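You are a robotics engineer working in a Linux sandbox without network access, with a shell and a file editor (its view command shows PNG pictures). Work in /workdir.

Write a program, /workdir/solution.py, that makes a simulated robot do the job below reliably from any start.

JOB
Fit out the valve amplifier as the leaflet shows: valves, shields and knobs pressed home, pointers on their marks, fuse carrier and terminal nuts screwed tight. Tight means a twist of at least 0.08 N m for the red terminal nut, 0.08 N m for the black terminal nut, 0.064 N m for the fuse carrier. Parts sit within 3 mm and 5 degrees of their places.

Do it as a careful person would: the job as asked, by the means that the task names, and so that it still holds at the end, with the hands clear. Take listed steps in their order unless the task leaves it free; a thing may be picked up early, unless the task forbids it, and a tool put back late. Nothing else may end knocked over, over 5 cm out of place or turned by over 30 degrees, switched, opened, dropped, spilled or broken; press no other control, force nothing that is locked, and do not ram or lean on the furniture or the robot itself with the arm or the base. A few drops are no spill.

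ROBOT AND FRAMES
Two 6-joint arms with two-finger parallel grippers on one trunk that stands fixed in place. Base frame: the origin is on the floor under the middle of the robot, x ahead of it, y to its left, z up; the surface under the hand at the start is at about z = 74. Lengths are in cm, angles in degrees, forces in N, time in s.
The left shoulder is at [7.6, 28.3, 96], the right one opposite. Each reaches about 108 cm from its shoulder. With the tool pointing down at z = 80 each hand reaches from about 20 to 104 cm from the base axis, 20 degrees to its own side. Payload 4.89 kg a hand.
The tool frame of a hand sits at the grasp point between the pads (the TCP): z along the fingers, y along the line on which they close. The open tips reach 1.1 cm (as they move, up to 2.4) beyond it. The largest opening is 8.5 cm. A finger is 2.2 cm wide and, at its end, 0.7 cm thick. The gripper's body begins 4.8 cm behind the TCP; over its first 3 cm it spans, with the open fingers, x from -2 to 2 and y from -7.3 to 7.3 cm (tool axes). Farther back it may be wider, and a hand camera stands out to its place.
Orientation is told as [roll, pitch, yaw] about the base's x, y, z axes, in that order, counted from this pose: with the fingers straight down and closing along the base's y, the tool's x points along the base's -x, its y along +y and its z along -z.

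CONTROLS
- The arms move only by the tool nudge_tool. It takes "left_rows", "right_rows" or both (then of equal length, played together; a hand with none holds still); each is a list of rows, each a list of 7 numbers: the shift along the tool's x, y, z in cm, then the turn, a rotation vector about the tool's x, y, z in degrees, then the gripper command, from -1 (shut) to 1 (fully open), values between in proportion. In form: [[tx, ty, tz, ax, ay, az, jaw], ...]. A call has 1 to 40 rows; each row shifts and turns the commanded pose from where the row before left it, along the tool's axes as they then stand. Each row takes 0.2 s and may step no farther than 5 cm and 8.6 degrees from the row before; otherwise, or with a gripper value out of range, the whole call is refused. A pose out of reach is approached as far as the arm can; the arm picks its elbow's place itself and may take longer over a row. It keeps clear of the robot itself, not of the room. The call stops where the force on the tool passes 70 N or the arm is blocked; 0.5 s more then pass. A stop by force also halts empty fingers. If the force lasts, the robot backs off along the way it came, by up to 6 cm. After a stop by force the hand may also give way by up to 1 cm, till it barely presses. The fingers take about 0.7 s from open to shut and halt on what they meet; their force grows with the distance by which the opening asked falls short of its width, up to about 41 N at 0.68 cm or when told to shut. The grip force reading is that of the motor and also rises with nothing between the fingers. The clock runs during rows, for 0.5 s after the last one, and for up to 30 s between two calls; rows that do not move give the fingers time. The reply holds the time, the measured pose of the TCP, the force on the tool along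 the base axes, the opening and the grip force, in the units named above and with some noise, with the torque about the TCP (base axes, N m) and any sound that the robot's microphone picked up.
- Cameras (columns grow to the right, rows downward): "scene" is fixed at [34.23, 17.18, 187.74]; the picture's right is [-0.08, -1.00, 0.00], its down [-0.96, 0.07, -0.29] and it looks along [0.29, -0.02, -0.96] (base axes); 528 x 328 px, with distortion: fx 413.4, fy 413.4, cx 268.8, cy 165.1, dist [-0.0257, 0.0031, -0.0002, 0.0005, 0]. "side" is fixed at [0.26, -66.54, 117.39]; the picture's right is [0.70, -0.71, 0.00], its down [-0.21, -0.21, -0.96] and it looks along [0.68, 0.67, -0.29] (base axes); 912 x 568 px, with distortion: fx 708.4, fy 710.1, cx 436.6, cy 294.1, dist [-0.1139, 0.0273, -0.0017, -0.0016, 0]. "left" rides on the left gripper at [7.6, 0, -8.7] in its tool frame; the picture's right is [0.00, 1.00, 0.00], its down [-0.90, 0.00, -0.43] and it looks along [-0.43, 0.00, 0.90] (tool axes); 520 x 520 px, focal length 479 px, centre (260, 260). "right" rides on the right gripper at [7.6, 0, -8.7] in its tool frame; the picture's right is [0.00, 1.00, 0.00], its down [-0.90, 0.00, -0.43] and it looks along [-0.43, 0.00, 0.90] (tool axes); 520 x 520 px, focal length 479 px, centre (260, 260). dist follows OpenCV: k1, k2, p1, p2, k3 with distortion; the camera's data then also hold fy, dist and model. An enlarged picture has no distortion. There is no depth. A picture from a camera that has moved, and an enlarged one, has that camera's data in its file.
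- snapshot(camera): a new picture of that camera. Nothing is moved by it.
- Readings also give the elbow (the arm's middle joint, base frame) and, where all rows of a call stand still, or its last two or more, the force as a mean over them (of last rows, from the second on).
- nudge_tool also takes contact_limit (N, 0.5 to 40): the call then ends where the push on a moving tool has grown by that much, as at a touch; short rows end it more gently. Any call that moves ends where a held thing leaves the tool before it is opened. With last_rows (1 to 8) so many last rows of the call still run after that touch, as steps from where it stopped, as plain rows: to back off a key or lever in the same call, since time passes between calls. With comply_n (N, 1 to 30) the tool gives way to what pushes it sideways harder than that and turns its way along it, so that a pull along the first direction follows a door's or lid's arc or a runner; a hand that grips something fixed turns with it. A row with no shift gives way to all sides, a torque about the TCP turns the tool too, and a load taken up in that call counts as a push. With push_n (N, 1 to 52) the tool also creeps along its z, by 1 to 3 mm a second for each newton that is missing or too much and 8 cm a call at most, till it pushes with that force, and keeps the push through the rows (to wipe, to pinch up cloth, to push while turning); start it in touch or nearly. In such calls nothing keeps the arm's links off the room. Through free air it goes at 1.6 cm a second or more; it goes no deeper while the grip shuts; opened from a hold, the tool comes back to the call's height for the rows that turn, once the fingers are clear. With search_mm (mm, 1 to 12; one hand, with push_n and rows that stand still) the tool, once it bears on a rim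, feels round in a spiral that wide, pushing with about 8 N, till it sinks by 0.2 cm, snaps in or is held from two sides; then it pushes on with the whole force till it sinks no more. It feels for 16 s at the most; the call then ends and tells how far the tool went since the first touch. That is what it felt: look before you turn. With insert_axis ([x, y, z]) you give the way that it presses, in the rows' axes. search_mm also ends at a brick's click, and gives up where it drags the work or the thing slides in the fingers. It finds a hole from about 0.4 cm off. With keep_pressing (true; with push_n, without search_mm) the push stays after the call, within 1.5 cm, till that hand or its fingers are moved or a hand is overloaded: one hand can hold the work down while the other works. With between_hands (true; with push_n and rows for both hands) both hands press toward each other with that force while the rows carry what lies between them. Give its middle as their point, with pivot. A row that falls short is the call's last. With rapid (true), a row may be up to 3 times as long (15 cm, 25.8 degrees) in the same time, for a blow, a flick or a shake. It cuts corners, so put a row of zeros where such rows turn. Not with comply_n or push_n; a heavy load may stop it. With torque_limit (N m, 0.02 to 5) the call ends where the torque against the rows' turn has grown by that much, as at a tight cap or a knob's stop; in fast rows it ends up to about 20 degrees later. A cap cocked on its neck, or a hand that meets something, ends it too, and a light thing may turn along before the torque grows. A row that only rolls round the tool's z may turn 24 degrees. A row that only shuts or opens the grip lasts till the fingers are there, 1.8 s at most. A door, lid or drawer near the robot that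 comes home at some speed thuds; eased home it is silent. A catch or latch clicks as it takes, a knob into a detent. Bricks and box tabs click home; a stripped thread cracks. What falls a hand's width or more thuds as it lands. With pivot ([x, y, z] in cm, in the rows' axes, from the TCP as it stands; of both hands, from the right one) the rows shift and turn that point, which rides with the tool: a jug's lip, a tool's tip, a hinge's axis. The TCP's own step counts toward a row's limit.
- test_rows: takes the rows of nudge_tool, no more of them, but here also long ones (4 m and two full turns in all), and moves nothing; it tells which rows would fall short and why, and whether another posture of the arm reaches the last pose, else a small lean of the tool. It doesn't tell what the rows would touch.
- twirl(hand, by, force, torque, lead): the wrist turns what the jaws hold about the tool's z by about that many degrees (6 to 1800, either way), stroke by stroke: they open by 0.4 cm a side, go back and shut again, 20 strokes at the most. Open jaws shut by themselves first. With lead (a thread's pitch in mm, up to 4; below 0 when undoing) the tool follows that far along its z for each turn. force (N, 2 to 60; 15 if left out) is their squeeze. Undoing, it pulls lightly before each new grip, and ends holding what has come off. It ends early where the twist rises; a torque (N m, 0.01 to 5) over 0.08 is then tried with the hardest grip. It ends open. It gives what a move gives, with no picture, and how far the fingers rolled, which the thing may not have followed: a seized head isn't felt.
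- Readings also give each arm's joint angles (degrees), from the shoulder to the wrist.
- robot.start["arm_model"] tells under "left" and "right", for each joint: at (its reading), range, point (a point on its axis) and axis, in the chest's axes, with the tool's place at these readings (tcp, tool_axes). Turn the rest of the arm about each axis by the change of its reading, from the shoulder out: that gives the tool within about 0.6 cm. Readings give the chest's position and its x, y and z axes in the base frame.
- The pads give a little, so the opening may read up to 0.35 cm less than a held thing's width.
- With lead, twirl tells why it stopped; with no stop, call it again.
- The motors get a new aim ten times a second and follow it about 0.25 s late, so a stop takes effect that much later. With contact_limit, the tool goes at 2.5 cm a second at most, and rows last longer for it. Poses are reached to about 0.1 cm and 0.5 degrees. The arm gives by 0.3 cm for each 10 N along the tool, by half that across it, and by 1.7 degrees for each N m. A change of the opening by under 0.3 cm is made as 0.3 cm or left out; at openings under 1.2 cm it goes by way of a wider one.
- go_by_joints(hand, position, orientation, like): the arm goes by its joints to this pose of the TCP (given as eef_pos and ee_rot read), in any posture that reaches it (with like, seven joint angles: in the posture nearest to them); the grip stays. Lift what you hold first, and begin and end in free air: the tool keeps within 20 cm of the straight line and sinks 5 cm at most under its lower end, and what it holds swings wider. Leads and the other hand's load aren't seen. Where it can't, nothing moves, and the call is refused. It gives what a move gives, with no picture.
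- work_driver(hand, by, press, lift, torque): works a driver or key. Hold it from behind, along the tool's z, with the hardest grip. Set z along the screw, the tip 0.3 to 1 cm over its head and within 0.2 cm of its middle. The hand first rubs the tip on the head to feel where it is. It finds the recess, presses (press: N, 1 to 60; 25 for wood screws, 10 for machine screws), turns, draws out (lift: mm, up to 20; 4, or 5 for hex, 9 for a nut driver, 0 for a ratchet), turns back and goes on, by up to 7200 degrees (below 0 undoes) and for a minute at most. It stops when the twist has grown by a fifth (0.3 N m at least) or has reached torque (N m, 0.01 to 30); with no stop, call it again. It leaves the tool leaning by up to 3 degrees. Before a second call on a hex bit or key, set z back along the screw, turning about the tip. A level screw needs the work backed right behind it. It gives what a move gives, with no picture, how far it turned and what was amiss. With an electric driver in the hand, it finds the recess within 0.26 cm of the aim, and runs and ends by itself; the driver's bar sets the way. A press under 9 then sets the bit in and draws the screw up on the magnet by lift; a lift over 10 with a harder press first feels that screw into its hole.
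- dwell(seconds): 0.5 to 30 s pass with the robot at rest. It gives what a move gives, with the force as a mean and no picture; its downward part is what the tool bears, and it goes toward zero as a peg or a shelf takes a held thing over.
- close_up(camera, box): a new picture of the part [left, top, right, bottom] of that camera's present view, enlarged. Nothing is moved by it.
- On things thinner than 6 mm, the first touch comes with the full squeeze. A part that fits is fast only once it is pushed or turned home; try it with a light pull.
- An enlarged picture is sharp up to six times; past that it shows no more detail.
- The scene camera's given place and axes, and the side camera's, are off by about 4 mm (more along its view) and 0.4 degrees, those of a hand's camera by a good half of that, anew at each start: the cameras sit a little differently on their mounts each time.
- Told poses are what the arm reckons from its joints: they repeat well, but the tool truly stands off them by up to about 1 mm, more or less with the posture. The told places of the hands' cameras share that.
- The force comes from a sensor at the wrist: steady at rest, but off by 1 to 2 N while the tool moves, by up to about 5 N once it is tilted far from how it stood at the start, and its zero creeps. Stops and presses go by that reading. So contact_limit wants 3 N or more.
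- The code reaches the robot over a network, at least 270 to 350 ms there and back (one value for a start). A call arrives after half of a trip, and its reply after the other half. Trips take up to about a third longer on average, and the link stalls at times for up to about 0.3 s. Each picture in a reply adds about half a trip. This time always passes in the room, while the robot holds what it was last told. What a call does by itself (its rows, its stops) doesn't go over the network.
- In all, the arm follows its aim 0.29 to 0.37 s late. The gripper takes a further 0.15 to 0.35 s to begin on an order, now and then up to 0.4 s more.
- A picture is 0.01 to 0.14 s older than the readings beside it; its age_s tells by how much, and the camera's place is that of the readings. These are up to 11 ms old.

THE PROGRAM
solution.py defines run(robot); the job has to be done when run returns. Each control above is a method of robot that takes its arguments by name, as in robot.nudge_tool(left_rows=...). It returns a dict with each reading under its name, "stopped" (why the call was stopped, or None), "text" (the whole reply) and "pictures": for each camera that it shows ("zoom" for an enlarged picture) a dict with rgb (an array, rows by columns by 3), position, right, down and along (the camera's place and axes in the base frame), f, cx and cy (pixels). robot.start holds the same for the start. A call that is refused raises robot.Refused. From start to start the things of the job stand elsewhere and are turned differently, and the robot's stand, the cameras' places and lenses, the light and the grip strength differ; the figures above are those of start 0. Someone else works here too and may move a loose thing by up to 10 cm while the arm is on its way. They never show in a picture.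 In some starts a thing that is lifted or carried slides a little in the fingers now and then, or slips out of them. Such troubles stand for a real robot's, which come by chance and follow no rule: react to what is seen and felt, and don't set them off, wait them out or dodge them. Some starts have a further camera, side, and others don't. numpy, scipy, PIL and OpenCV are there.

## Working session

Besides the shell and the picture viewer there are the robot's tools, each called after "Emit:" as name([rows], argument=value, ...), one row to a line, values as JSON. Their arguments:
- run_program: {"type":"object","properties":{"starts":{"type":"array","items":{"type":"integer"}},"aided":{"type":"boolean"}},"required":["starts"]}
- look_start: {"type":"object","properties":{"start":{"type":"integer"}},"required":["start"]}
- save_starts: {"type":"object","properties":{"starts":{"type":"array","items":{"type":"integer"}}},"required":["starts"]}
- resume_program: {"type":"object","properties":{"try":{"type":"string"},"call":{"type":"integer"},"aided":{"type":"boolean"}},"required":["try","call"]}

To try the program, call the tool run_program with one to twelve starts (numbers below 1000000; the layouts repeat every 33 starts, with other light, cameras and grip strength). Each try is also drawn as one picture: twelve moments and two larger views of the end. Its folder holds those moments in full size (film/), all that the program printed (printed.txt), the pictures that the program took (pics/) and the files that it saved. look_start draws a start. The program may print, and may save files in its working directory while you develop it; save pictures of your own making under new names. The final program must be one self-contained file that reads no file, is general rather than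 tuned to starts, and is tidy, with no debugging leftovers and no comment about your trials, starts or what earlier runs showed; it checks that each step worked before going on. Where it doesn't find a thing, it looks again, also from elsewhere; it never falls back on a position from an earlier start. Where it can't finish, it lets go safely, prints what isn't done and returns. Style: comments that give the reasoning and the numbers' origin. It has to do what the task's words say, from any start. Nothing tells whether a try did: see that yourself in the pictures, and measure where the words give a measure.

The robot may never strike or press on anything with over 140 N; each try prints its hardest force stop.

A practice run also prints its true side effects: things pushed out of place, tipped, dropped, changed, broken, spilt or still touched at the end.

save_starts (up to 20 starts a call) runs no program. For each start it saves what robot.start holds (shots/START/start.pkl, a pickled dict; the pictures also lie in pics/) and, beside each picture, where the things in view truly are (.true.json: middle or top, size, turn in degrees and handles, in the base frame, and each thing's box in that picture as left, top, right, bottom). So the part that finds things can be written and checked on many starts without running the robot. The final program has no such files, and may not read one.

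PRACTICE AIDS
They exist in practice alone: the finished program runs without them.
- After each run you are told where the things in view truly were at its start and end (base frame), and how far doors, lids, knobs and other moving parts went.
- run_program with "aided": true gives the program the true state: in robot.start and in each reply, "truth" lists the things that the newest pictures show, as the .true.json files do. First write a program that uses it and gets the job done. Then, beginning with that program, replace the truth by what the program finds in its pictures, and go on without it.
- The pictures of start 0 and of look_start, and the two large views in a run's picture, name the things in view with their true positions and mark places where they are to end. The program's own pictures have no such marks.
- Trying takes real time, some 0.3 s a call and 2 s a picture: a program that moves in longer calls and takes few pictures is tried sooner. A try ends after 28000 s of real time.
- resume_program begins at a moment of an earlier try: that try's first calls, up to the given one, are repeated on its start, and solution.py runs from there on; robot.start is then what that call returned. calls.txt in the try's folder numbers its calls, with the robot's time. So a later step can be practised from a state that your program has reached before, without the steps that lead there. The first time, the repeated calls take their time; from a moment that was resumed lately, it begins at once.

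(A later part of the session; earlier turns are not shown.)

```bash
cd /workdir && cat src/30_shapes.py src/40_bench.py
```

```text
# ----------------------------------------------------------------------------
# What the things look like
# ----------------------------------------------------------------------------

# All parts and their seats are bodies of revolution, described along s, the
# height above their foot. The sizes are measured in enlarged pictures.
Section = namedtuple("Section", "s0 s1 r0 r1 material")
TINTS = ["grey", "dark", "dim", "steel", "red", "brown", "wood", "strange"]


class Shape:
    """A stack of sections, and the circles (s, r) that show as edges on it.
    Through a valve's glass show its dim anode and the mirror inside its dome."""

    def __init__(self, name, sections, circles, within=()):
        self.name = name
        self.sections = [Section(*a) for a in sections]
        pieces = self.sections + [Section(*a) for a in within]
        self.opaque = [a for a in pieces if a.material not in ("glass", "dome", "pins")]
        self.length = self.sections[-1].s1
        self.radius = max(max(a.r0, a.r1) for a in self.sections)
        self.large, self.stubby = self.length > 6, self.length < 2
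        # From above it is taken by its topmost straight stretch: the fingertips'
        # height there, and its width.
        top = [a for a in self.sections if a.r0 == a.r1][-1]
        self.handle, self.handle_width = max(top.s0 + 0.2, top.s1 - 2.3), 2 * top.r0
        # Edge samples, about 0.45 cm apart: s, r, and the angle round the axis
        # (circles) or the slope and the side (flanks).
        self.circle_points = np.array([
            (s, r, a) for s, r in circles
            for a in np.linspace(-np.pi, np.pi, 4 * max(3, round(3.5 * r)), endpoint=False)])
        self.flank_points = np.array([
            (s0 + k * (s1 - s0), r0 + k * (r1 - r0), (r1 - r0) / (s1 - s0), side)
            for s0, s1, r0, r1, material in pieces if material not in ("pins", "dome", "dim")
            for k in middles(max(2, round((s1 - s0) / 0.45))) for side in (-1, 1)])
        # Points well inside, and the tint that any picture should have there.
        inside = [(0.8 * r0 * heading(90.0 * k + 360 * share) + (s0 + share * (s1 - s0)) * UP,
                   TINTS.index(material)) for s0, s1, r0, _, material in pieces if material in TINTS
                  for share in middles(max(2, round((s1 - s0) / 0.7))) for k in range(4)]
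        self.inside, self.inside_tints = (np.array([a[k] for a in inside]) for k in (0, 1))

    def radius_at(self, s):
        for s0, s1, r0, r1, _ in self.sections:
            if s <= s1:
                break
        return r0 + (r1 - r0) * np.clip((s - s0) / (s1 - s0), 0, 1)

    def edges(self, foot, axis, eye):
        """Points on the edges as seen from the eye, their tangents, and which
        of them the shape does not hide itself. Takes stacks of feet and axes."""
        frame = Pose(foot, axes_about(axis, eye - foot))
        away = np.maximum(dot(eye - foot, frame.R[..., 0]), 1e-3)[..., None]
        above = dot(eye - foot, axis)[..., None]

        s, r, a = self.circle_points.T
        circles = (r * np.cos(a), r * np.sin(a), s, -np.sin(a), np.cos(a), 0, True)
        # A flank is where the surface's tangent plane passes through the eye.
        s, r, slope, side = self.flank_points.T
        grazing = (r + slope * (above - s)) / away
        cos = np.clip(grazing, -1, 1)
        sin = side * np.sqrt(1 - cos * cos)
        flanks = (r * cos, r * sin, s, slope * cos, slope * sin, 1, np.abs(grazing) < 1)
        size = foot.shape[:-1] + (len(self.circle_points),)
        x, y, z, tx, ty, tz, seen = (
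            np.concatenate([np.broadcast_to(a, size), np.broadcast_to(b, cos.shape)], -1)
            for a, b in zip(circles, flanks))

        dx, dz = away - x, above - z
        dz = np.where(np.abs(dz) < 1e-6, 1e-6, dz)
        for s0, s1, r0, r1, _ in self.opaque:
            a, b = (s0 + 0.01 - z) / dz, (s1 - 0.01 - z) / dz
            enter, leave = np.maximum(np.minimum(a, b), 0), np.maximum(a, b)
            t = np.clip((y * y - x * dx) / (dx * dx + y * y), enter, leave)
            radius = r0 + (r1 - r0) * np.clip((z + t * dz - s0) / (s1 - s0), 0, 1)
            inside = np.hypot(x + t * dx, y - t * y) < radius - 0.02
            seen = seen & ~(inside & (leave > enter))
        back = np.swapaxes(frame.R, -1, -2)
        return place(frame, np.stack([x, y, z], -1)), np.stack([tx, ty, tz], -1) @ back, seen


def middles(count):
    return (np.arange(count) + 0.5) / count


POWER_SOCKET = Shape("socket", [(0, 1.2, 1.77, 1.77, "white")], [(1.2, 1.77), (1.2, 0.98)])
SMALL_SOCKET = Shape("socket", [(0, 0.9, 1.19, 1.19, "white")], [(0.9, 1.19), (0.9, 0.56)])
FUSE_HOLDER = Shape("holder", [(0, 2.2, 0.88, 0.88, "dark")], [(0, 0.88), (2.2, 0.88), (2.2, 0.29)])
POST = Shape("post", [(0, 0.75, 0.97, 0.97, "dark"), (0.75, 2.2, 0.2, 0.2, "steel")],
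             [(0, 0.97), (0.75, 0.97), (2.2, 0.2)])
SHAFT = Shape("shaft", [(0, 0.3, 0.5, 0.5, "steel"), (0.3, 1.35, 0.3, 0.3, "steel"),
                        (1.35, 1.6, 0.3, 0.08, "steel")], [(1.6, 0.08)])

POWER_VALVE = Shape(
    "power valve",
    [(0, 1.1, 0.95, 0.95, "pins"), (1.1, 3.35, 1.63, 1.63, "dark"), (3.35, 8.6, 1.45, 1.45, "glass"),
     (8.6, 9.3, 1.45, 1.05, "dome"), (9.3, 9.7, 1.05, 0.3, "dome")],
    [(1.1, 1.63), (3.35, 1.63), (3.98, 1.16), (7.62, 1.16), (8.6, 1.34)],
    [(4.1, 7.5, 0.55, 0.55, "dim"), (8.6, 9.2, 1.34, 0.98, "mirror")])
RECTIFIER = Shape(
    "rectifier valve",
    [(0, 1.1, 0.95, 0.95, "pins"), (1.1, 3.35, 1.63, 1.63, "brown"), (3.35, 6.97, 1.44, 2.09, "glass"),
     (6.97, 8.93, 2.09, 1.5, "glass"), (8.93, 9.9, 1.5, 1.5, "glass"), (9.9, 10.9, 1.5, 0.6, "dome")],
    [(1.1, 1.63), (3.35, 1.63), (3.98, 1.2), (8.52, 1.2), (9.79, 1.39)],
    [(4.1, 8.4, 0.55, 0.55, "dim"), (9.8, 10.4, 1.39, 0.92, "mirror")])
SMALL_VALVE = Shape(
    "small valve",
    [(0, 0.7, 0.55, 0.55, "pins"), (0.7, 4.5, 1.05, 1.05, "glass"), (4.5, 5.4, 1.05, 0.4, "dome")],
    [(1.0, 1.04), (1.39, 0.85), (4.3, 0.88), (5.4, 0.36)],
    [(1.5, 4.0, 0.45, 0.45, "dim"), (4.5, 5.4, 0.9, 0.36, "mirror")])
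SHIELD_HOLE = 0.58
SHIELD = Shape("valve shield", [(0, 6.2, 1.385, 1.385, "steel")],
               [(0, 1.385), (0, 1.245), (6.2, 1.385), (6.2, SHIELD_HOLE)])
POINTER_HEIGHT, POINTER_HALF_WIDTH = 1.85, 0.1
KNOB = Shape("pointer knob", [(0, 1.8, 1.235, 1.235, "dark")], [(0, 1.235), (1.77, 1.195)])
RED_NUT, BLACK_NUT = (
    Shape(name + " terminal nut", [(0, 0.4, 0.7, 0.7, material), (0.4, 1.5, 0.98, 0.98, material)],
          [(0, 0.7), (0, 0.33), (0.4, 0.98), (1.5, 0.98), (1.5, 0.33)])
    for name, material in (("red", "red"), ("black", "dark")))
FUSE_CARRIER = Shape("fuse carrier", [(0, 2.0, 0.265, 0.265, "steel"), (2.0, 3.4, 0.885, 0.885, "grey")],
                     [(0, 0.265), (2.0, 0.885), (3.4, 0.85)])


@dataclass(eq=False)
class Part:
    """A part and its pose: at its foot, z along it, and x along a knob's pointer."""
    shape: Shape
    pose: Pose
    seat: object = None  # once it stands on it
    fast: bool = False  # once it was heard to snap in, or felt to be tight

    @property
    def axis(self):
        return self.pose.R[:, 2]

    @property
    def middle(self):
        return self.pose.p + self.axis * self.shape.length / 2

    @property
    def top(self):
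        return self.pose.p + self.axis * self.shape.length

    @property
    def lies(self):
        return abs(self.axis[2]) < 0.5

    def flipped(self):
        return replace(self, pose=Pose(self.top, self.pose.R * [1, -1, -1]))

    def solids(self):
        """Cylinders; a cone is cut into slices that differ by 1.5 mm at most."""
        solids = []
        for s0, s1, r0, r1, _ in self.shape.sections:
            cuts = np.linspace(0, 1, 2 + min(int(abs(r1 - r0) / 0.15), int((s1 - s0) / 0.6)))
            solids += [cylinder(self.pose, 0, 0, r0 + (a + b) / 2 * (r1 - r0),
                                (s0 + a * (s1 - s0), s0 + b * (s1 - s0))) for a, b in zip(cuts, cuts[1:])]
        return solids

    def spheres(self):
        """Small spheres that line its surface."""
        centres = [(min(r0, r1) - 0.25) * heading(a) + s * UP for s0, s1, r0, r1, _ in self.shape.sections
                   for s in np.linspace(s0 + 0.2, s1 - 0.2, 2 + int((s1 - s0) / 1.5))
                   for a in middles(6) * 360]
        return place(self.pose, np.array(centres)), np.full(len(centres), 0.25)
# ----------------------------------------------------------------------------
# The bench
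# ----------------------------------------------------------------------------

# The table, the board with its racks and the chassis start in the same places towards
# each other. They are given in the bench frame: its origin is on the table under
# the middle of the chassis, and x runs from the front of the chassis to its rear.
# The sizes are measured in the hand cameras' pictures.
TABLE_HEIGHT = 74.0
MAT, DECK = 0.8, 6.0
TABLE = ((-48, 36), (-61.5, 61.5), (-5, 0))
BOARD = ((-20.5, 12.5), (-41, 41), (0, MAT))
GREEN_MAT = ((-20, 12), (-40.5, 40.5), (0, MAT + 0.01))
RACKS = [((3.5, 8.5), (20, 40), (MAT, 2.2)), ((3.5, 8.5), (-35, -22), (MAT, 2.2)),
         ((-5.8, -2.2), (23.5, 36), (MAT, 3.0)), ((-5.8, -2.2), (-27.5, -22.5), (MAT, 3.0))]
# The holes in the racks: x, y, the height of the rim, and the radius.
RACK_HOLES = np.array([(6, y, 2.2, 1.07) for y in (23, 30, 37, -25, -32)]
                      + [(-4, 33.5, 3.0, 0.65), (-4, -25, 3.0, 0.65), (-4, 25.5, 3.0, 0.35)])
CHASSIS = ((-10, 10), (-17, 17), (MAT, DECK))
CREAM_DECK = ((-9.8, 9.8), (-15.5, 15.5), (MAT, DECK + 0.01))
TRANSFORMERS = [((3.3, 9.3), (-1.4, 6), (DECK, 12.2)), ((3.3, 9.3), (7.5, 15), (DECK, 12.2))]

# The seats on the chassis: what each is and where it stands.
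Seat = namedtuple("Seat", "name shape x y")
RED_POST = Seat("red post", POST, 6.8, -7.0)
BLACK_POST = Seat("black post", POST, 6.8, -13.0)
HOLDER = Seat("fuse holder", FUSE_HOLDER, -6.8, 14.2)
SHAFTS = [Seat(name + " shaft", SHAFT, -6.6, y)
          for name, y in (("volume", -13.2), ("treble", -7.8), ("bass", -2.4))]
PREAMPS = [Seat(name + " preamp socket", SMALL_SOCKET, -6.8, y)
           for name, y in (("left", 8.8), ("right", 3.4))]
RECTIFIER_SOCKET = Seat("rectifier socket", POWER_SOCKET, -0.8, 13.0)
POWERS = [Seat(f"power socket {k + 1}", POWER_SOCKET, -0.8, y)
          for k, y in enumerate((6.2, 0.2, -5.8, -11.8))]
SEATS = [RED_POST, BLACK_POST, HOLDER, RECTIFIER_SOCKET] + SHAFTS + PREAMPS + POWERS


@dataclass(frozen=True, eq=False)
class Step:
    """One of the leaflet's steps: a kind of part and the seats that it goes on."""
    shape: Shape
    seats: list
    rim: float  # the height of its foot over the deck where it first meets its seat
    home: float  # the same when it is home
    thread: float = 0.0  # how much of that way its thread draws it down
    torque: float = None  # half as much again as the job asks, for the error of the wrist's reading

    @property
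    def travel(self):
        """How far it is pushed into its seat."""
        return self.rim - self.home - self.thread


STEPS = [Step(RED_NUT, [RED_POST], 2.2, 0.8, 0.65, 0.12),
         Step(BLACK_NUT, [BLACK_POST], 2.2, 0.8, 0.65, 0.12),
         Step(FUSE_CARRIER, [HOLDER], 2.2, 0.2, 0.3, 0.096),
         Step(KNOB, SHAFTS, 1.6, 0.3),
         Step(SMALL_VALVE, PREAMPS, 0.9, 0.2),
         Step(SHIELD, PREAMPS, 5.6, 0.05),
         Step(RECTIFIER, [RECTIFIER_SOCKET], 1.2, 0.1),
         Step(POWER_VALVE, POWERS, 1.2, 0.1)]
THREAD_PITCH = 1.0  # in mm
# The job allows 0.3 cm and 5 degrees; the rest is left for the error of measuring.
HOME_TOLERANCE, ANGLE_TOLERANCE = 0.25, 3.5
KIT = [step.shape for step in STEPS for _ in step.seats]

# The leaflet is a card stand behind the chassis, whose place varies. Its frame is
# at the middle of the front foot; the printed face leans back over a base sheet.
LEAFLET_HALF_WIDTH, LEAFLET_DEPTH, LEAFLET_SLANT, LEAFLET_LEAN = 20.8, 17.5, 30.5, 27.0

# The robot's shoulder beam and column, in the base frame.
TRUNK = box(IDENTITY, (-20, 14), (-50, 50), (0, 100))


def within(xy, extent, margin=0.0):
    (x0, x1), (y0, y1), _ = extent
    x, y = xy[..., 0], xy[..., 1]
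    return (x > x0 - margin) & (x < x1 + margin) & (y > y0 - margin) & (y < y1 + margin)


def ground_height(xy):
    """The height of what a thing would rest on, in the bench frame."""
    height = np.zeros(xy.shape[:-1])
    for extent in [BOARD, *RACKS, CHASSIS, *TRANSFORMERS]:
        height = np.where(within(xy, extent), extent[2][1], height)
    return height


def level_frame(x, y, z, yaw):
    p = np.stack(np.broadcast_arrays(x, y, z), -1).astype(float)
    return Pose(p, turn(np.asarray(yaw, float)[..., None] * UP))


def leaflet_face(frame):
    """The frame of the printed face: z runs up along it."""
    return Pose(frame.p, frame.R @ turn(LEAFLET_LEAN * Y))


class Bench:
    """Where the fixed things stand, and what is known of the loose ones."""

    def __init__(self, frame=None):
        self.frame = frame
        self.dragged = IDENTITY  # how far the chassis, which stands loose, has shifted since
        self.leaflet = None
        self.cloths = []
        self.parts = []

    @property
    def chassis(self):
        return compose(self.frame, self.dragged)

    def drag_chassis(self, by):
        """Notes a shift of the chassis, along its own axes, with all that is on it."""
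        back = inverse(self.chassis)
        self.dragged = compose(self.dragged, by)
        for part in self.parts:
            if part.seat:
                part.pose = compose(compose(self.chassis, back), part.pose)

    def at(self, x, y, z):
        return self.frame.p + np.stack(np.broadcast_arrays(x, y, z), -1) @ self.frame.R.T

    def local(self, points):
        return (points - self.frame.p) @ self.frame.R

    def foot_of(self, seat):
        return self.chassis.p + self.chassis.R @ (seat.x, seat.y, DECK)

    def home(self, step, seat):
        """The pose of a part that is home. A knob's mark is straight behind its shaft."""
        return Pose(self.foot_of(seat) + step.home * UP, self.chassis.R)

    def pointer_error(self, part):
        """How far a knob must turn, seen from above, to point at its mark."""
        if part.shape is not KNOB:
            return 0.0
        return wrap(bearing(self.chassis.R[:, 0]) - bearing(part.pose.R[:, 0]))

    def misfit(self, part, step):
        """What looks wrong about a part on its seat, or None. Till it is fast, it may well stand high."""
        if abs(self.pointer_error(part)) > ANGLE_TOLERANCE:
            return "points beside its mark"
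        if angle(part.axis, UP) > ANGLE_TOLERANCE:
            return "leans"
        if part.fast and part.pose.p[2] > self.home(step, part.seat).p[2] + HOME_TOLERANCE:
            return "stands too high"
        return None

    def flaw(self, part, step):
        """What is still wrong with a part on its seat, or None."""
        if part.fast:
            return self.misfit(part, step)
        return "is not tight" if step.thread else "has not snapped in"

    def on_seat(self, step, seat):
        return next((a for a in self.parts if a.shape is step.shape and a.seat is seat), None)

    def loose(self, shape=None):
        return [a for a in self.parts if a.seat is None and shape in (None, a.shape)]

    def missing(self):
        """The shapes of the parts whose places are not known."""
        shapes = list(KIT)
        for part in self.parts:
            shapes.remove(part.shape)
        return shapes

    def furniture(self):
        solids = [box(frame, *extent, material) for frame, material, extents in (
            (self.frame, "wood", [TABLE, BOARD, *RACKS]), (self.frame, "mat", [GREEN_MAT]),
            (self.chassis, None, [CHASSIS, *TRANSFORMERS]), (self.chassis, "deck", [CREAM_DECK]))
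            for extent in extents]
        if self.leaflet is None:
            # Not measured yet: allow for wherever it may stand behind the chassis.
            foot, half_width = Pose(self.at(12.5, 0, 0), self.frame.R), LEAFLET_HALF_WIDTH + 8
        else:
            foot, half_width = self.leaflet, LEAFLET_HALF_WIDTH + 0.3
        width = (-half_width, half_width)
        return solids + [box(leaflet_face(foot), (-0.3, 3), width, (-1, LEAFLET_SLANT + 0.5)),
                         box(foot, (0, LEAFLET_DEPTH + 0.5), width, (0, 0.2))]

    def obstacles(self, but=()):
        """Everything solid on the bench, but for some seats and parts."""
        solids = self.furniture() + [TRUNK]
        for seat in SEATS:
            if seat not in but:
                solids += [cylinder(self.chassis, seat.x, seat.y, a.r0, (DECK + a.s0, DECK + a.s1))
                           for a in seat.shape.sections]
        for part in self.parts:
            if part not in but:
                solids += part.solids()
        return solids
```

```bash
cd /workdir && cat src/50_views.py src/55_colours.py src/60_finding.py
```

```text
# ----------------------------------------------------------------------------
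# Pictures
# ----------------------------------------------------------------------------

RANDOM = np.random.default_rng(0)
GROUNDS = [None, "wood", "mat", "deck"]


class View:
    """A picture and its camera. Colours are kept as logarithms, so that light,
    shade and the camera's colour cast only add to them."""

    def __init__(self, picture, source, mount=IDENTITY):
        self.source, self.blockers = source, []
        self.f = picture["f"]
        self.centre = np.array([picture["cx"], picture["cy"]]) - 0.5
        rgb = np.asarray(picture["rgb"], np.float32)
        if "dist" in picture:
            lens = np.array([[self.f, 0, self.centre[0]], [0, picture["fy"], self.centre[1]], [0, 0, 1]])
            ideal = lens.copy()
            ideal[1, 1] = self.f
            rgb = cv2.undistort(rgb, lens, np.array(picture["dist"], float), None, ideal)
        self.size = np.array(rgb.shape[1::-1])
        # The offset keeps the grain of near-black pixels from counting as contrast.
        self.colour = np.log(cv2.GaussianBlur(rgb, (0, 0), 0.9) + 10)
        axes = np.array([picture["right"], picture["down"], picture["along"]], float).T
        self.told = Pose(np.array(picture["position"], float), Rotation.from_matrix(axes).as_matrix())
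        self.camera = compose(self.told, mount)
        # For a hand's camera: the tool's pose by the camera's data, and by the arm's reading.
        self.tool = self.reading = compose(self.told, inverse(CAMERA))

    def aim(self, pose):
        """A pose seen in the picture, as the arm's readings would tell it."""
        return compose(compose(self.reading, inverse(self.tool)), pose)

    def project(self, points):
        """Pixels, and depths along the camera's axis."""
        q = (points - self.camera.p) @ self.camera.R
        depth = np.maximum(q[..., 2], 0.1)
        return self.centre + q[..., :2] * (self.f / depth)[..., None], depth

    def frames(self, pixels, margin=2):
        return (np.abs(pixels - (self.size - 1) / 2) < (self.size - 1) / 2 - margin).all(-1)

    def expect(self, solids):
        """Works out, for every other pixel, how far off the first of these solids
        (or of the robot's own parts) is, and what it is made of."""
        u, v = np.meshgrid(*(np.arange(0, a, 2) for a in self.size))
        rays = np.dstack([(np.dstack([u, v]) - self.centre) / self.f, np.ones(u.shape)]) @ self.camera.R.T
        self.depth = np.full(u.shape, np.inf)
        self.ground = np.zeros(u.shape, int)
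        for solid in self.blockers + solids:
            pixels, depth = self.project(solid.corners())
            if depth.max() > 0.1:
                (u0, v0), (u1, v1) = np.clip([pixels.min(0) / 2, pixels.max(0) / 2 + 2], 0, 999).astype(int)
                part = np.s_[v0:v1, u0:u1] if depth.min() > 0.1 else np.s_[:, :]
                entry = solid.entry(self.camera.p, rays[part])
                self.ground[part][entry < self.depth[part]] = GROUNDS.index(solid.material)
                self.depth[part] = np.minimum(self.depth[part], entry)

    def shows(self, points):
        """Which points are in the picture and not behind what is expected there."""
        pixels, depth = self.project(points)
        u, v = np.moveaxis(np.clip(pixels / 2 + 0.5, 0, self.size // 2 - 1).astype(int), -1, 0)
        return self.frames(pixels) & (depth < self.depth[v, u] + 0.6)

    def across(self, pixels, tangents):
        """The unit normals, in the picture, of edges with these tangents."""
        t = tangents @ self.camera.R
        along = t[..., :2] - (pixels - self.centre) * (t[..., 2:] / self.f)
        return unit(np.stack([along[..., 1], -along[..., 0]], -1))


def sample(image, pixels):
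    """The image at these pixels, interpolated."""
    count, width = pixels[..., 0].size, 1024
    flat = np.zeros((count + width - count % width, 2), np.float32)
    flat[:count] = pixels.reshape(-1, 2)
    values = cv2.remap(image, flat.reshape(-1, width, 2), None, cv2.INTER_LINEAR,
                       borderMode=cv2.BORDER_REPLICATE)
    return values.reshape(len(flat), -1)[:count].reshape(pixels.shape[:-1] + image.shape[2:])


def climb(score, guesses, spread, rounds=6, tries=40):
    """Improves each guess by random steps that shrink; gives guesses and scores."""
    rows = np.arange(len(guesses))
    for k in range(rounds):
        steps = RANDOM.standard_normal((len(guesses), tries, guesses.shape[1]))
        steps[:, 0] = 0
        trials = guesses[:, None] + steps * np.array(spread) * 0.7 ** k
        scores = score(trials.reshape(-1, guesses.shape[1])).reshape(-1, tries)
        guesses, best = trials[rows, scores.argmax(1)], scores.max(1)
    return guesses, best


def grid(*ranges):
    return np.array(list(itertools.product(*ranges)), float)


def crispness(view, points, tangents, width):
    """For each point, from 0 to 1: is there an edge within `width` cm of it?"""
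    pixels, depth = view.project(points)
    step = view.across(pixels, tangents) * np.maximum(width * view.f / depth, 1.2)[..., None]
    contrast = length(sample(view.colour, pixels + step) - sample(view.colour, pixels - step))
    return contrast / (contrast + 0.2)


Edges = namedtuple("Edges", "points normals offsets strengths pixel")


def find_edges(view, points, tangents, reach):
    """Looks up to `reach` cm to either side of each expected edge for the real
    one. Gives for each the direction in which it looked, how far along that the
    edge lies, its contrast (0 where there is none) and the size of a pixel."""
    pixels, depth = view.project(points)
    normals = view.across(pixels, tangents)
    pixel = depth / view.f
    span = max(reach / np.median(pixel), 2.5)
    steps = np.arange(-np.ceil(span) - 2, np.ceil(span) + 2.1)
    line = pixels[:, None] + steps[:, None] * normals[:, None]
    # Two lines side by side: their mean has less grain, and their difference
    # tells an edge that runs the wrong way.
    aside = 1.2 * np.stack([normals[:, 1], -normals[:, 0]], -1)[:, None]
    one, other = sample(view.colour, line + aside), sample(view.colour, line - aside)
    both = one + other
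    contrast = length(both[:, 2:] - both[:, :-2]) / 4
    askew = length(one - other)[:, 1:-1] / 2.4
    before, here, after = contrast[:, :-2], contrast[:, 1:-1], contrast[:, 2:]
    is_edge = (here > before) & (here >= after) & (askew[:, 1:-1] < 0.7 * here)
    steps = steps[2:-2]
    merit = is_edge * np.sqrt(here) * np.exp(-0.7 * (steps / span) ** 2)
    best = np.arange(len(points)), merit.argmax(1)
    before, here, after = before[best], here[best], after[best]
    offsets = steps[best[1]] + 0.5 * (after - before) / np.maximum(2 * here - before - after, 1e-6)
    found = is_edge[best] & view.frames(pixels, 4)
    ahead = -dot(normals, pixels - view.centre)[:, None] / view.f
    return Edges(points, np.hstack([normals, ahead]) @ view.camera.R.T,
                 np.where(found, offsets * pixel, 0), np.where(found, here, 0), pixel)


def support(found, tolerance=0.045):
    """The share of the expected edges that are there: clear, and within about a
    pixel plus the tolerance."""
    if not found:
        return 0.0
    offsets, strengths, pixel = (np.concatenate([e[k] for e in found]) for k in (2, 3, 4))
    return float(np.mean(strengths / (strengths + 0.03) * np.exp(-offsets ** 2 / (pixel ** 2 + tolerance ** 2) / 2)))


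def slopes(edges, about):
    """How each edge moves with a shift (cm) and a turn (radians) about a point."""
    return np.hstack([edges.normals, np.cross(edges.points - about, edges.normals)])


def moved(pose, twist, about):
    R = turn(np.degrees(twist[3:]))
    return Pose(about + R @ (pose.p - about) + twist[:3], R @ pose.R)


def robust_step(jacobian, edges, tolerance, drift, leeway):
    """The change of the unknowns that brings the model's edges onto the found
    ones. Edges that stay more than `tolerance` off hardly count. The unknowns
    have drifted so far from what was expected, and have this much leeway."""
    offsets, strengths, pixel = (np.concatenate([e[k] for e in edges]) for k in (2, 3, 4))
    # A clear edge is good to about a pixel, since neighbouring samples err alike.
    trust = (strengths / (strengths + 0.03)) ** 2 / (pixel ** 2 + 0.02 ** 2)
    prior = 1 / np.asarray(leeway, float) ** 2
    step = np.zeros(len(prior))
    for scale in (2.0, 1.4, 1.0, 1.0):
        left = (offsets - jacobian @ step) / (scale * np.maximum(tolerance, pixel))
        weighted = jacobian.T * (trust / (1 + left ** 2) ** 2)
        step = np.linalg.solve(weighted @ jacobian + np.diag(prior), weighted @ offsets - prior * drift)
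    return step
# ----------------------------------------------------------------------------
# Colours
# ----------------------------------------------------------------------------

# Brightness, warmth (red over blue) and greenness, all as logarithms, measured in
# the hand cameras' pictures with their cast taken out. Shade only lowers the first.
GROUND_HUES = np.array([(0, 0, 0), (0, 0.44, 0.03), (-0.57, -0.02, 0.17), (0.08, 0.19, 0)])
# Warmth and greenness of each material, and how far each scatters.
CHROMAS = {"wood": (0.44, 0.03, 0.08, 0.035), "mat": (-0.02, 0.17, 0.06, 0.04),
           "mat's edge": (0.21, 0.1, 0.09, 0.035), "deck": (0.19, 0, 0.05, 0.025),
           "grey": (0.03, -0.035, 0.1, 0.04), "red": (1.06, -0.46, 0.25, 0.1),
           "brown": (0.72, -0.18, 0.17, 0.06)}


def hues(view):
    r, g, b = np.moveaxis(cv2.GaussianBlur(view.colour, (0, 0), 0.8)[::2, ::2], -1, 0)
    return np.dstack([(r + g + b) / 3, r - b, g - (r + b) / 2])


def colour_cast(views):
    """What one camera and the light add to all hues, from the bench's known colours."""
    return np.median(np.vstack([(hues(view) - GROUND_HUES[view.ground])[view.ground > 0][::7]
                                for view in views]), 0)


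def classify(view, cast):
    """Gives the view its tints: how much each pixel looks like each of TINTS. A last
    channel tells where that means anything, which is in front of a known ground."""
    light, warmth, greenness = np.moveaxis(hues(view) - cast, -1, 0)
    odds = {name: np.exp(-((warmth - w) / dw) ** 2 / 2 - ((greenness - g) / dg) ** 2 / 2)
            for name, (w, g, dw, dg) in CHROMAS.items()}
    odds["deck"] *= view.ground == GROUNDS.index("deck")
    odds["strange"] = np.full(light.shape, np.exp(-4.5 ** 2 / 2))
    total = sum(odds.values())
    tints = {name: a / total for name, a in odds.items()}
    tints["dark"] = tints["grey"] * np.clip(0.7 - (light + 0.3) / 0.6, 0.3, 1)
    tints["steel"] = tints["grey"] * np.clip((light + 0.9) / 0.5, 0.1, 1)
    # Glass mirrors what is round it, so an anode may be no more than darker than the ground.
    darker = np.clip((GROUND_HUES[view.ground, 0] - light - 0.25) / 0.4, 0, 0.8)
    tints["dim"] = np.maximum(tints["dark"], darker * (1 - tints["strange"]))
    known = view.ground > 0
    view.tints = np.dstack([tints[name] * known for name in TINTS] + [known]).astype(np.float32)


def tints_at(views, points):
    """The mean tints at these points over the views that show them; the last
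    channel is the number of those views."""
    total = np.zeros(points.shape[:-1] + (len(TINTS) + 1,))
    for view in views:
        shown = view.shows(points)
        if shown.any():
            total[shown] += sample(view.tints, view.project(points[shown])[0] / 2)
    total[..., :-1] /= total[..., -1:] + 0.1
    return total
# ----------------------------------------------------------------------------
# Finding the bench
# ----------------------------------------------------------------------------

def find_board(views):
    """The bench frame to about a centimetre, from the green mat's outline: the
    mat is green but for the chassis and racks, and the table round it is not.
    Gives the frame and a score from 0 to 1."""
    xy = grid(np.arange(-25, 18, 2.1), np.arange(-46, 47, 2.7))
    marks = np.column_stack([xy, ground_height(xy)])
    green = within(xy, GREEN_MAT) & (marks[:, 2] == MAT)
    weights = np.where(green, 1 / green.sum(), -1 / (~green).sum())
    greenness = []
    for view in views:
        r, g, b = np.moveaxis(view.colour, -1, 0)
        greenness.append(np.clip((np.minimum(g - r, g - b) + 0.03) / 0.12, 0, 1))

    def score(guesses):
        x, y, yaw = guesses.T
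        points = place(level_frame(x, y, TABLE_HEIGHT, yaw), marks)
        seen = []
        for view, image in zip(views, greenness):
            pixels = view.project(points)[0]
            seen.append(sample(image, pixels) * view.frames(pixels))
        return np.max(seen, 0) @ weights

    guesses = grid(np.arange(50, 106, 5), np.arange(-40, 41, 5), np.arange(-36, 37, 12))
    guesses = guesses[np.argsort(-score(guesses))[:6]]
    guesses, scores = climb(score, guesses, (2.5, 2.5, 5), rounds=9)
    x, y, yaw = guesses[scores.argmax()]
    return level_frame(x, y, TABLE_HEIGHT, yaw), scores.max()


def find_sockets(bench, views):
    """Corrects the bench frame to a few millimetres by the sockets' dark holes in
    their white rings. Gives the mean contrast between the two."""
    sockets = POWERS + PREAMPS
    circle = heading(middles(8) * 360)
    marks = np.array([[a.x, a.y, DECK + a.shape.length] + share * a.shape.radius * circle
                      for share in (0.25, 0.78) for a in sockets]).reshape(-1, 3)
    for view in views:
        view.expect(bench.furniture())
    shown = [view.shows(place(bench.frame, marks)).reshape(2, -1).all(0) for view in views]

    def score(guesses):
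        x, y, yaw = guesses.T
        points = place(level_frame(x, y, TABLE_HEIGHT, yaw), marks)
        total = 0
        for view, seen in zip(views, shown):
            hole, ring = np.split(sample(view.colour[..., 1], view.project(points)[0]), 2, -1)
            total = total + np.clip(ring - hole, -0.5, 0.7) @ seen
        return total / max(np.sum(shown), 40)

    steps = np.arange(-2.8, 2.9, 0.4)
    guesses = [*bench.frame.p[:2], bearing(bench.frame.R[:, 0])] + grid(steps, steps, (-2, 0, 2))
    guesses, scores = climb(score, guesses[np.argsort(-score(guesses))[:2]], (0.3, 0.3, 1))
    x, y, yaw = guesses[scores.argmax()]
    bench.frame = level_frame(x, y, TABLE_HEIGHT, yaw)
    return scores.max()


def straight_edge(start, end, spacing):
    """Points along a line, and their tangents."""
    start, end = np.array(start, float), np.array(end, float)
    shares = middles(max(3, round(length(end - start) / spacing)))[:, None]
    return start + shares * (end - start), np.tile(unit(end - start), (len(shares), 1))


def board_lines():
    """The outlines of the mat and of the racks' tops, in the bench frame."""
    lines = []
    for (x0, x1), (y0, y1), (_, z) in [GREEN_MAT, *RACKS]:
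        corners = [(x0, y0, z), (x1, y0, z), (x1, y1, z), (x0, y1, z)]
        lines += [straight_edge(corners[k - 1], corners[k], 1.5) for k in range(4)]
    return map(np.concatenate, zip(*lines))


def bench_outlines(bench, view, seats, with_board=False):
    """The edges of these seats that the view should show: points and tangents."""
    outlines = [seat.shape.edges(bench.foot_of(seat), bench.frame.R[:, 2], view.camera.p)
                for seat in seats]
    if with_board:
        points, tangents = board_lines()
        outlines.append((place(bench.frame, points), tangents @ bench.frame.R.T, points[:, 2] > 0))
    points, tangents, seen = map(np.concatenate, zip(*outlines))
    seen &= view.shows(points)
    return points[seen], tangents[seen]


def coarse_shift(view, points, tangents, reach):
    """The shift of the camera across its view that lays the edges best on the picture's."""
    steps = np.linspace(-reach, reach, 15)
    shifts = grid(steps, steps, [0]) @ view.camera.R.T
    return shifts[crispness(view, points - shifts[:, None], tangents, reach / 8).sum(-1).argmax()]


def calibrate(bench, views):
    """Fits the bench frame and the mounts of the hands' cameras together to the
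    bench's edges. Seen from several sides they can't stand in for each other.
    Gives the mounts."""
    # The leeways are the data sheet's: the bench, each mount, each posture's own error.
    leeway = [2, 2, 0.3, 1e-4, 1e-4, 0.05] + 2 * ([0.2] * 3 + [0.004] * 3) + [0.05] * 3 * len(views)
    drift = np.zeros(len(leeway))
    for k, view in enumerate(views):
        view.expect(bench.furniture())
        points, tangents = bench_outlines(bench, view, SEATS)
        if len(points) > 100:
            drift[18 + 3 * k:21 + 3 * k] = coarse_shift(view, points, tangents, 1.1)
    # The board's edges run in close pairs, so they join in only once the fit is near.
    for reach, with_board in ((0.25, False), (0.3, False), (0.25, False), (0.25, True),
                              (0.15, True), (0.1, True), (0.1, True)):
        mounts = {hand: moved(IDENTITY, drift[6 * k + 6:6 * k + 12], np.zeros(3))
                  for k, hand in enumerate(HANDS)}
        found, jacobian = [], []
        for k, view in enumerate(views):
            own, mount = slice(18 + 3 * k, 21 + 3 * k), 6 + 6 * HANDS.index(view.source)
            view.camera = shifted(compose(view.told, mounts[view.source]), drift[own])
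            points, tangents = bench_outlines(bench, view, SEATS, with_board)
            if len(points) > (10 if with_board else 100):
                found.append(find_edges(view, points, tangents, reach))
                block = np.zeros((len(points), len(leeway)))
                block[:, :6] = slopes(found[-1], bench.frame.p)
                block[:, mount:mount + 6] = -slopes(found[-1], view.camera.p) @ np.kron(np.eye(2), view.camera.R)
                block[:, own] = -found[-1].normals
                jacobian.append(block)
        if not found:
            raise Trouble("the chassis is in none of the hands' pictures")
        step = robust_step(np.vstack(jacobian), found, 0.5 * reach, drift, leeway)
        bench.frame = moved(bench.frame, step[:6], bench.frame.p)
        drift += step
    return mounts, support(found)


def find_drag(bench, view):
    """The shift of the chassis that lays its seats best on the picture's edges, and their
    support. It is sought within 3 cm, which is half the distance between like seats."""
    points, tangents = bench_outlines(bench, view, SEATS)
    points, tangents = place(inverse(bench.chassis), points), tangents @ bench.chassis.R

    def outline(guesses):
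        x, y, yaw = guesses.T
        frame = compose(bench.chassis, level_frame(x, y, 0, yaw))
        return place(frame, points), tangents @ np.swapaxes(frame.R, -1, -2)

    def score(guesses, width=0.08):
        return crispness(view, *outline(guesses), width).mean(-1)

    steps = np.arange(-3, 3.1, 0.3)
    guesses = grid(steps, steps, np.arange(-9, 10, 1.5))
    guesses = guesses[np.argsort(-np.concatenate([score(a, 0.2) for a in np.split(guesses, 21)]))[:12]]
    guesses, scores = climb(score, guesses, (0.2, 0.2, 1), rounds=8)
    x, y, yaw = best = guesses[scores.argmax()]
    return level_frame(x, y, 0, yaw), support([find_edges(view, *outline(best), 0.12)])


def find_leaflet(bench, views):
    """The leaflet's frame, from its base sheet's outline: bare wood shows just outside
    it in some view, and in none just inside. The views must expect no leaflet."""
    def outline(grow):
        w = LEAFLET_HALF_WIDTH + grow
        corners = [(LEAFLET_DEPTH - 4, w, 0), (-grow, w, 0), (-grow, -w, 0), (LEAFLET_DEPTH - 4, -w, 0)]
        return np.vstack([a + middles(10)[:, None] * np.subtract(b, a) for a, b in zip(corners, corners[1:])])

    marks = np.array([outline(grow) for grow in (0.3, 1.2, -0.3, -1.2)]).reshape(-1, 3)
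    cells = grid(np.arange(8, 34, 0.25), np.arange(-36, 36, 0.25), [0])
    wood = np.max([tints_at([view], bench.at(*cells.T))[:, TINTS.index("wood")] for view in views], 0)
    wood = wood.reshape(104, -1).astype(np.float32)

    def score(guesses):
        x, y, yaw = guesses.T
        points = place(level_frame(x, y, 0, yaw), marks)
        outside, inside = np.split(sample(wood, (points - cells[0])[..., 1::-1] / 0.25), 2, -1)
        return (outside - inside).mean(-1)

    guesses = grid(np.arange(12, 20), np.arange(-9, 10), np.arange(-9, 10, 3))
    guesses, scores = climb(score, guesses[np.argsort(-score(guesses))[:3]], (0.5, 0.5, 1.5))
    x, y, yaw = guesses[scores.argmax()]
    return compose(bench.frame, level_frame(x, y, 0, yaw)), scores.max()


def find_cloths(bench, views):
    """Heaps of whatever else lies on the table: the space that has a strange colour
    in all views, and slopes no more steeply than a crumpled cloth does."""
    ranges = [np.arange(*TABLE[0]), np.arange(*TABLE[1]), np.arange(0.5, 18)]
    cells = grid(*ranges).reshape(*map(len, ranges), 3)
    low = tints_at(views, bench.at(*np.moveaxis(cells[:, :, 1], -1, 0)))[..., TINTS.index("strange")]
    patches, count = ndimage.label(ndimage.binary_opening(low > 0.5, np.ones((2, 2))))
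    heaps = []
    for k in range(1, count + 1):
        patch = ndimage.binary_fill_holes(patches == k)
        if patch.sum() > 20:
            filled = patch[..., None] & (ranges[2] < 1.5 + 1.6 * ndimage.distance_transform_edt(patch)[..., None])
            tints = tints_at(views, bench.at(*cells[filled].T))
            filled[filled] = (tints[:, TINTS.index("strange")] > 0.5) | (tints[:, -1] < 0.5)
            near = ndimage.find_objects(ndimage.binary_dilation(patch, iterations=8).astype(int))[0]
            heaps.append(Heap(bench.frame, cells[near][0, 0, 0], filled[near]))
    return heaps
```

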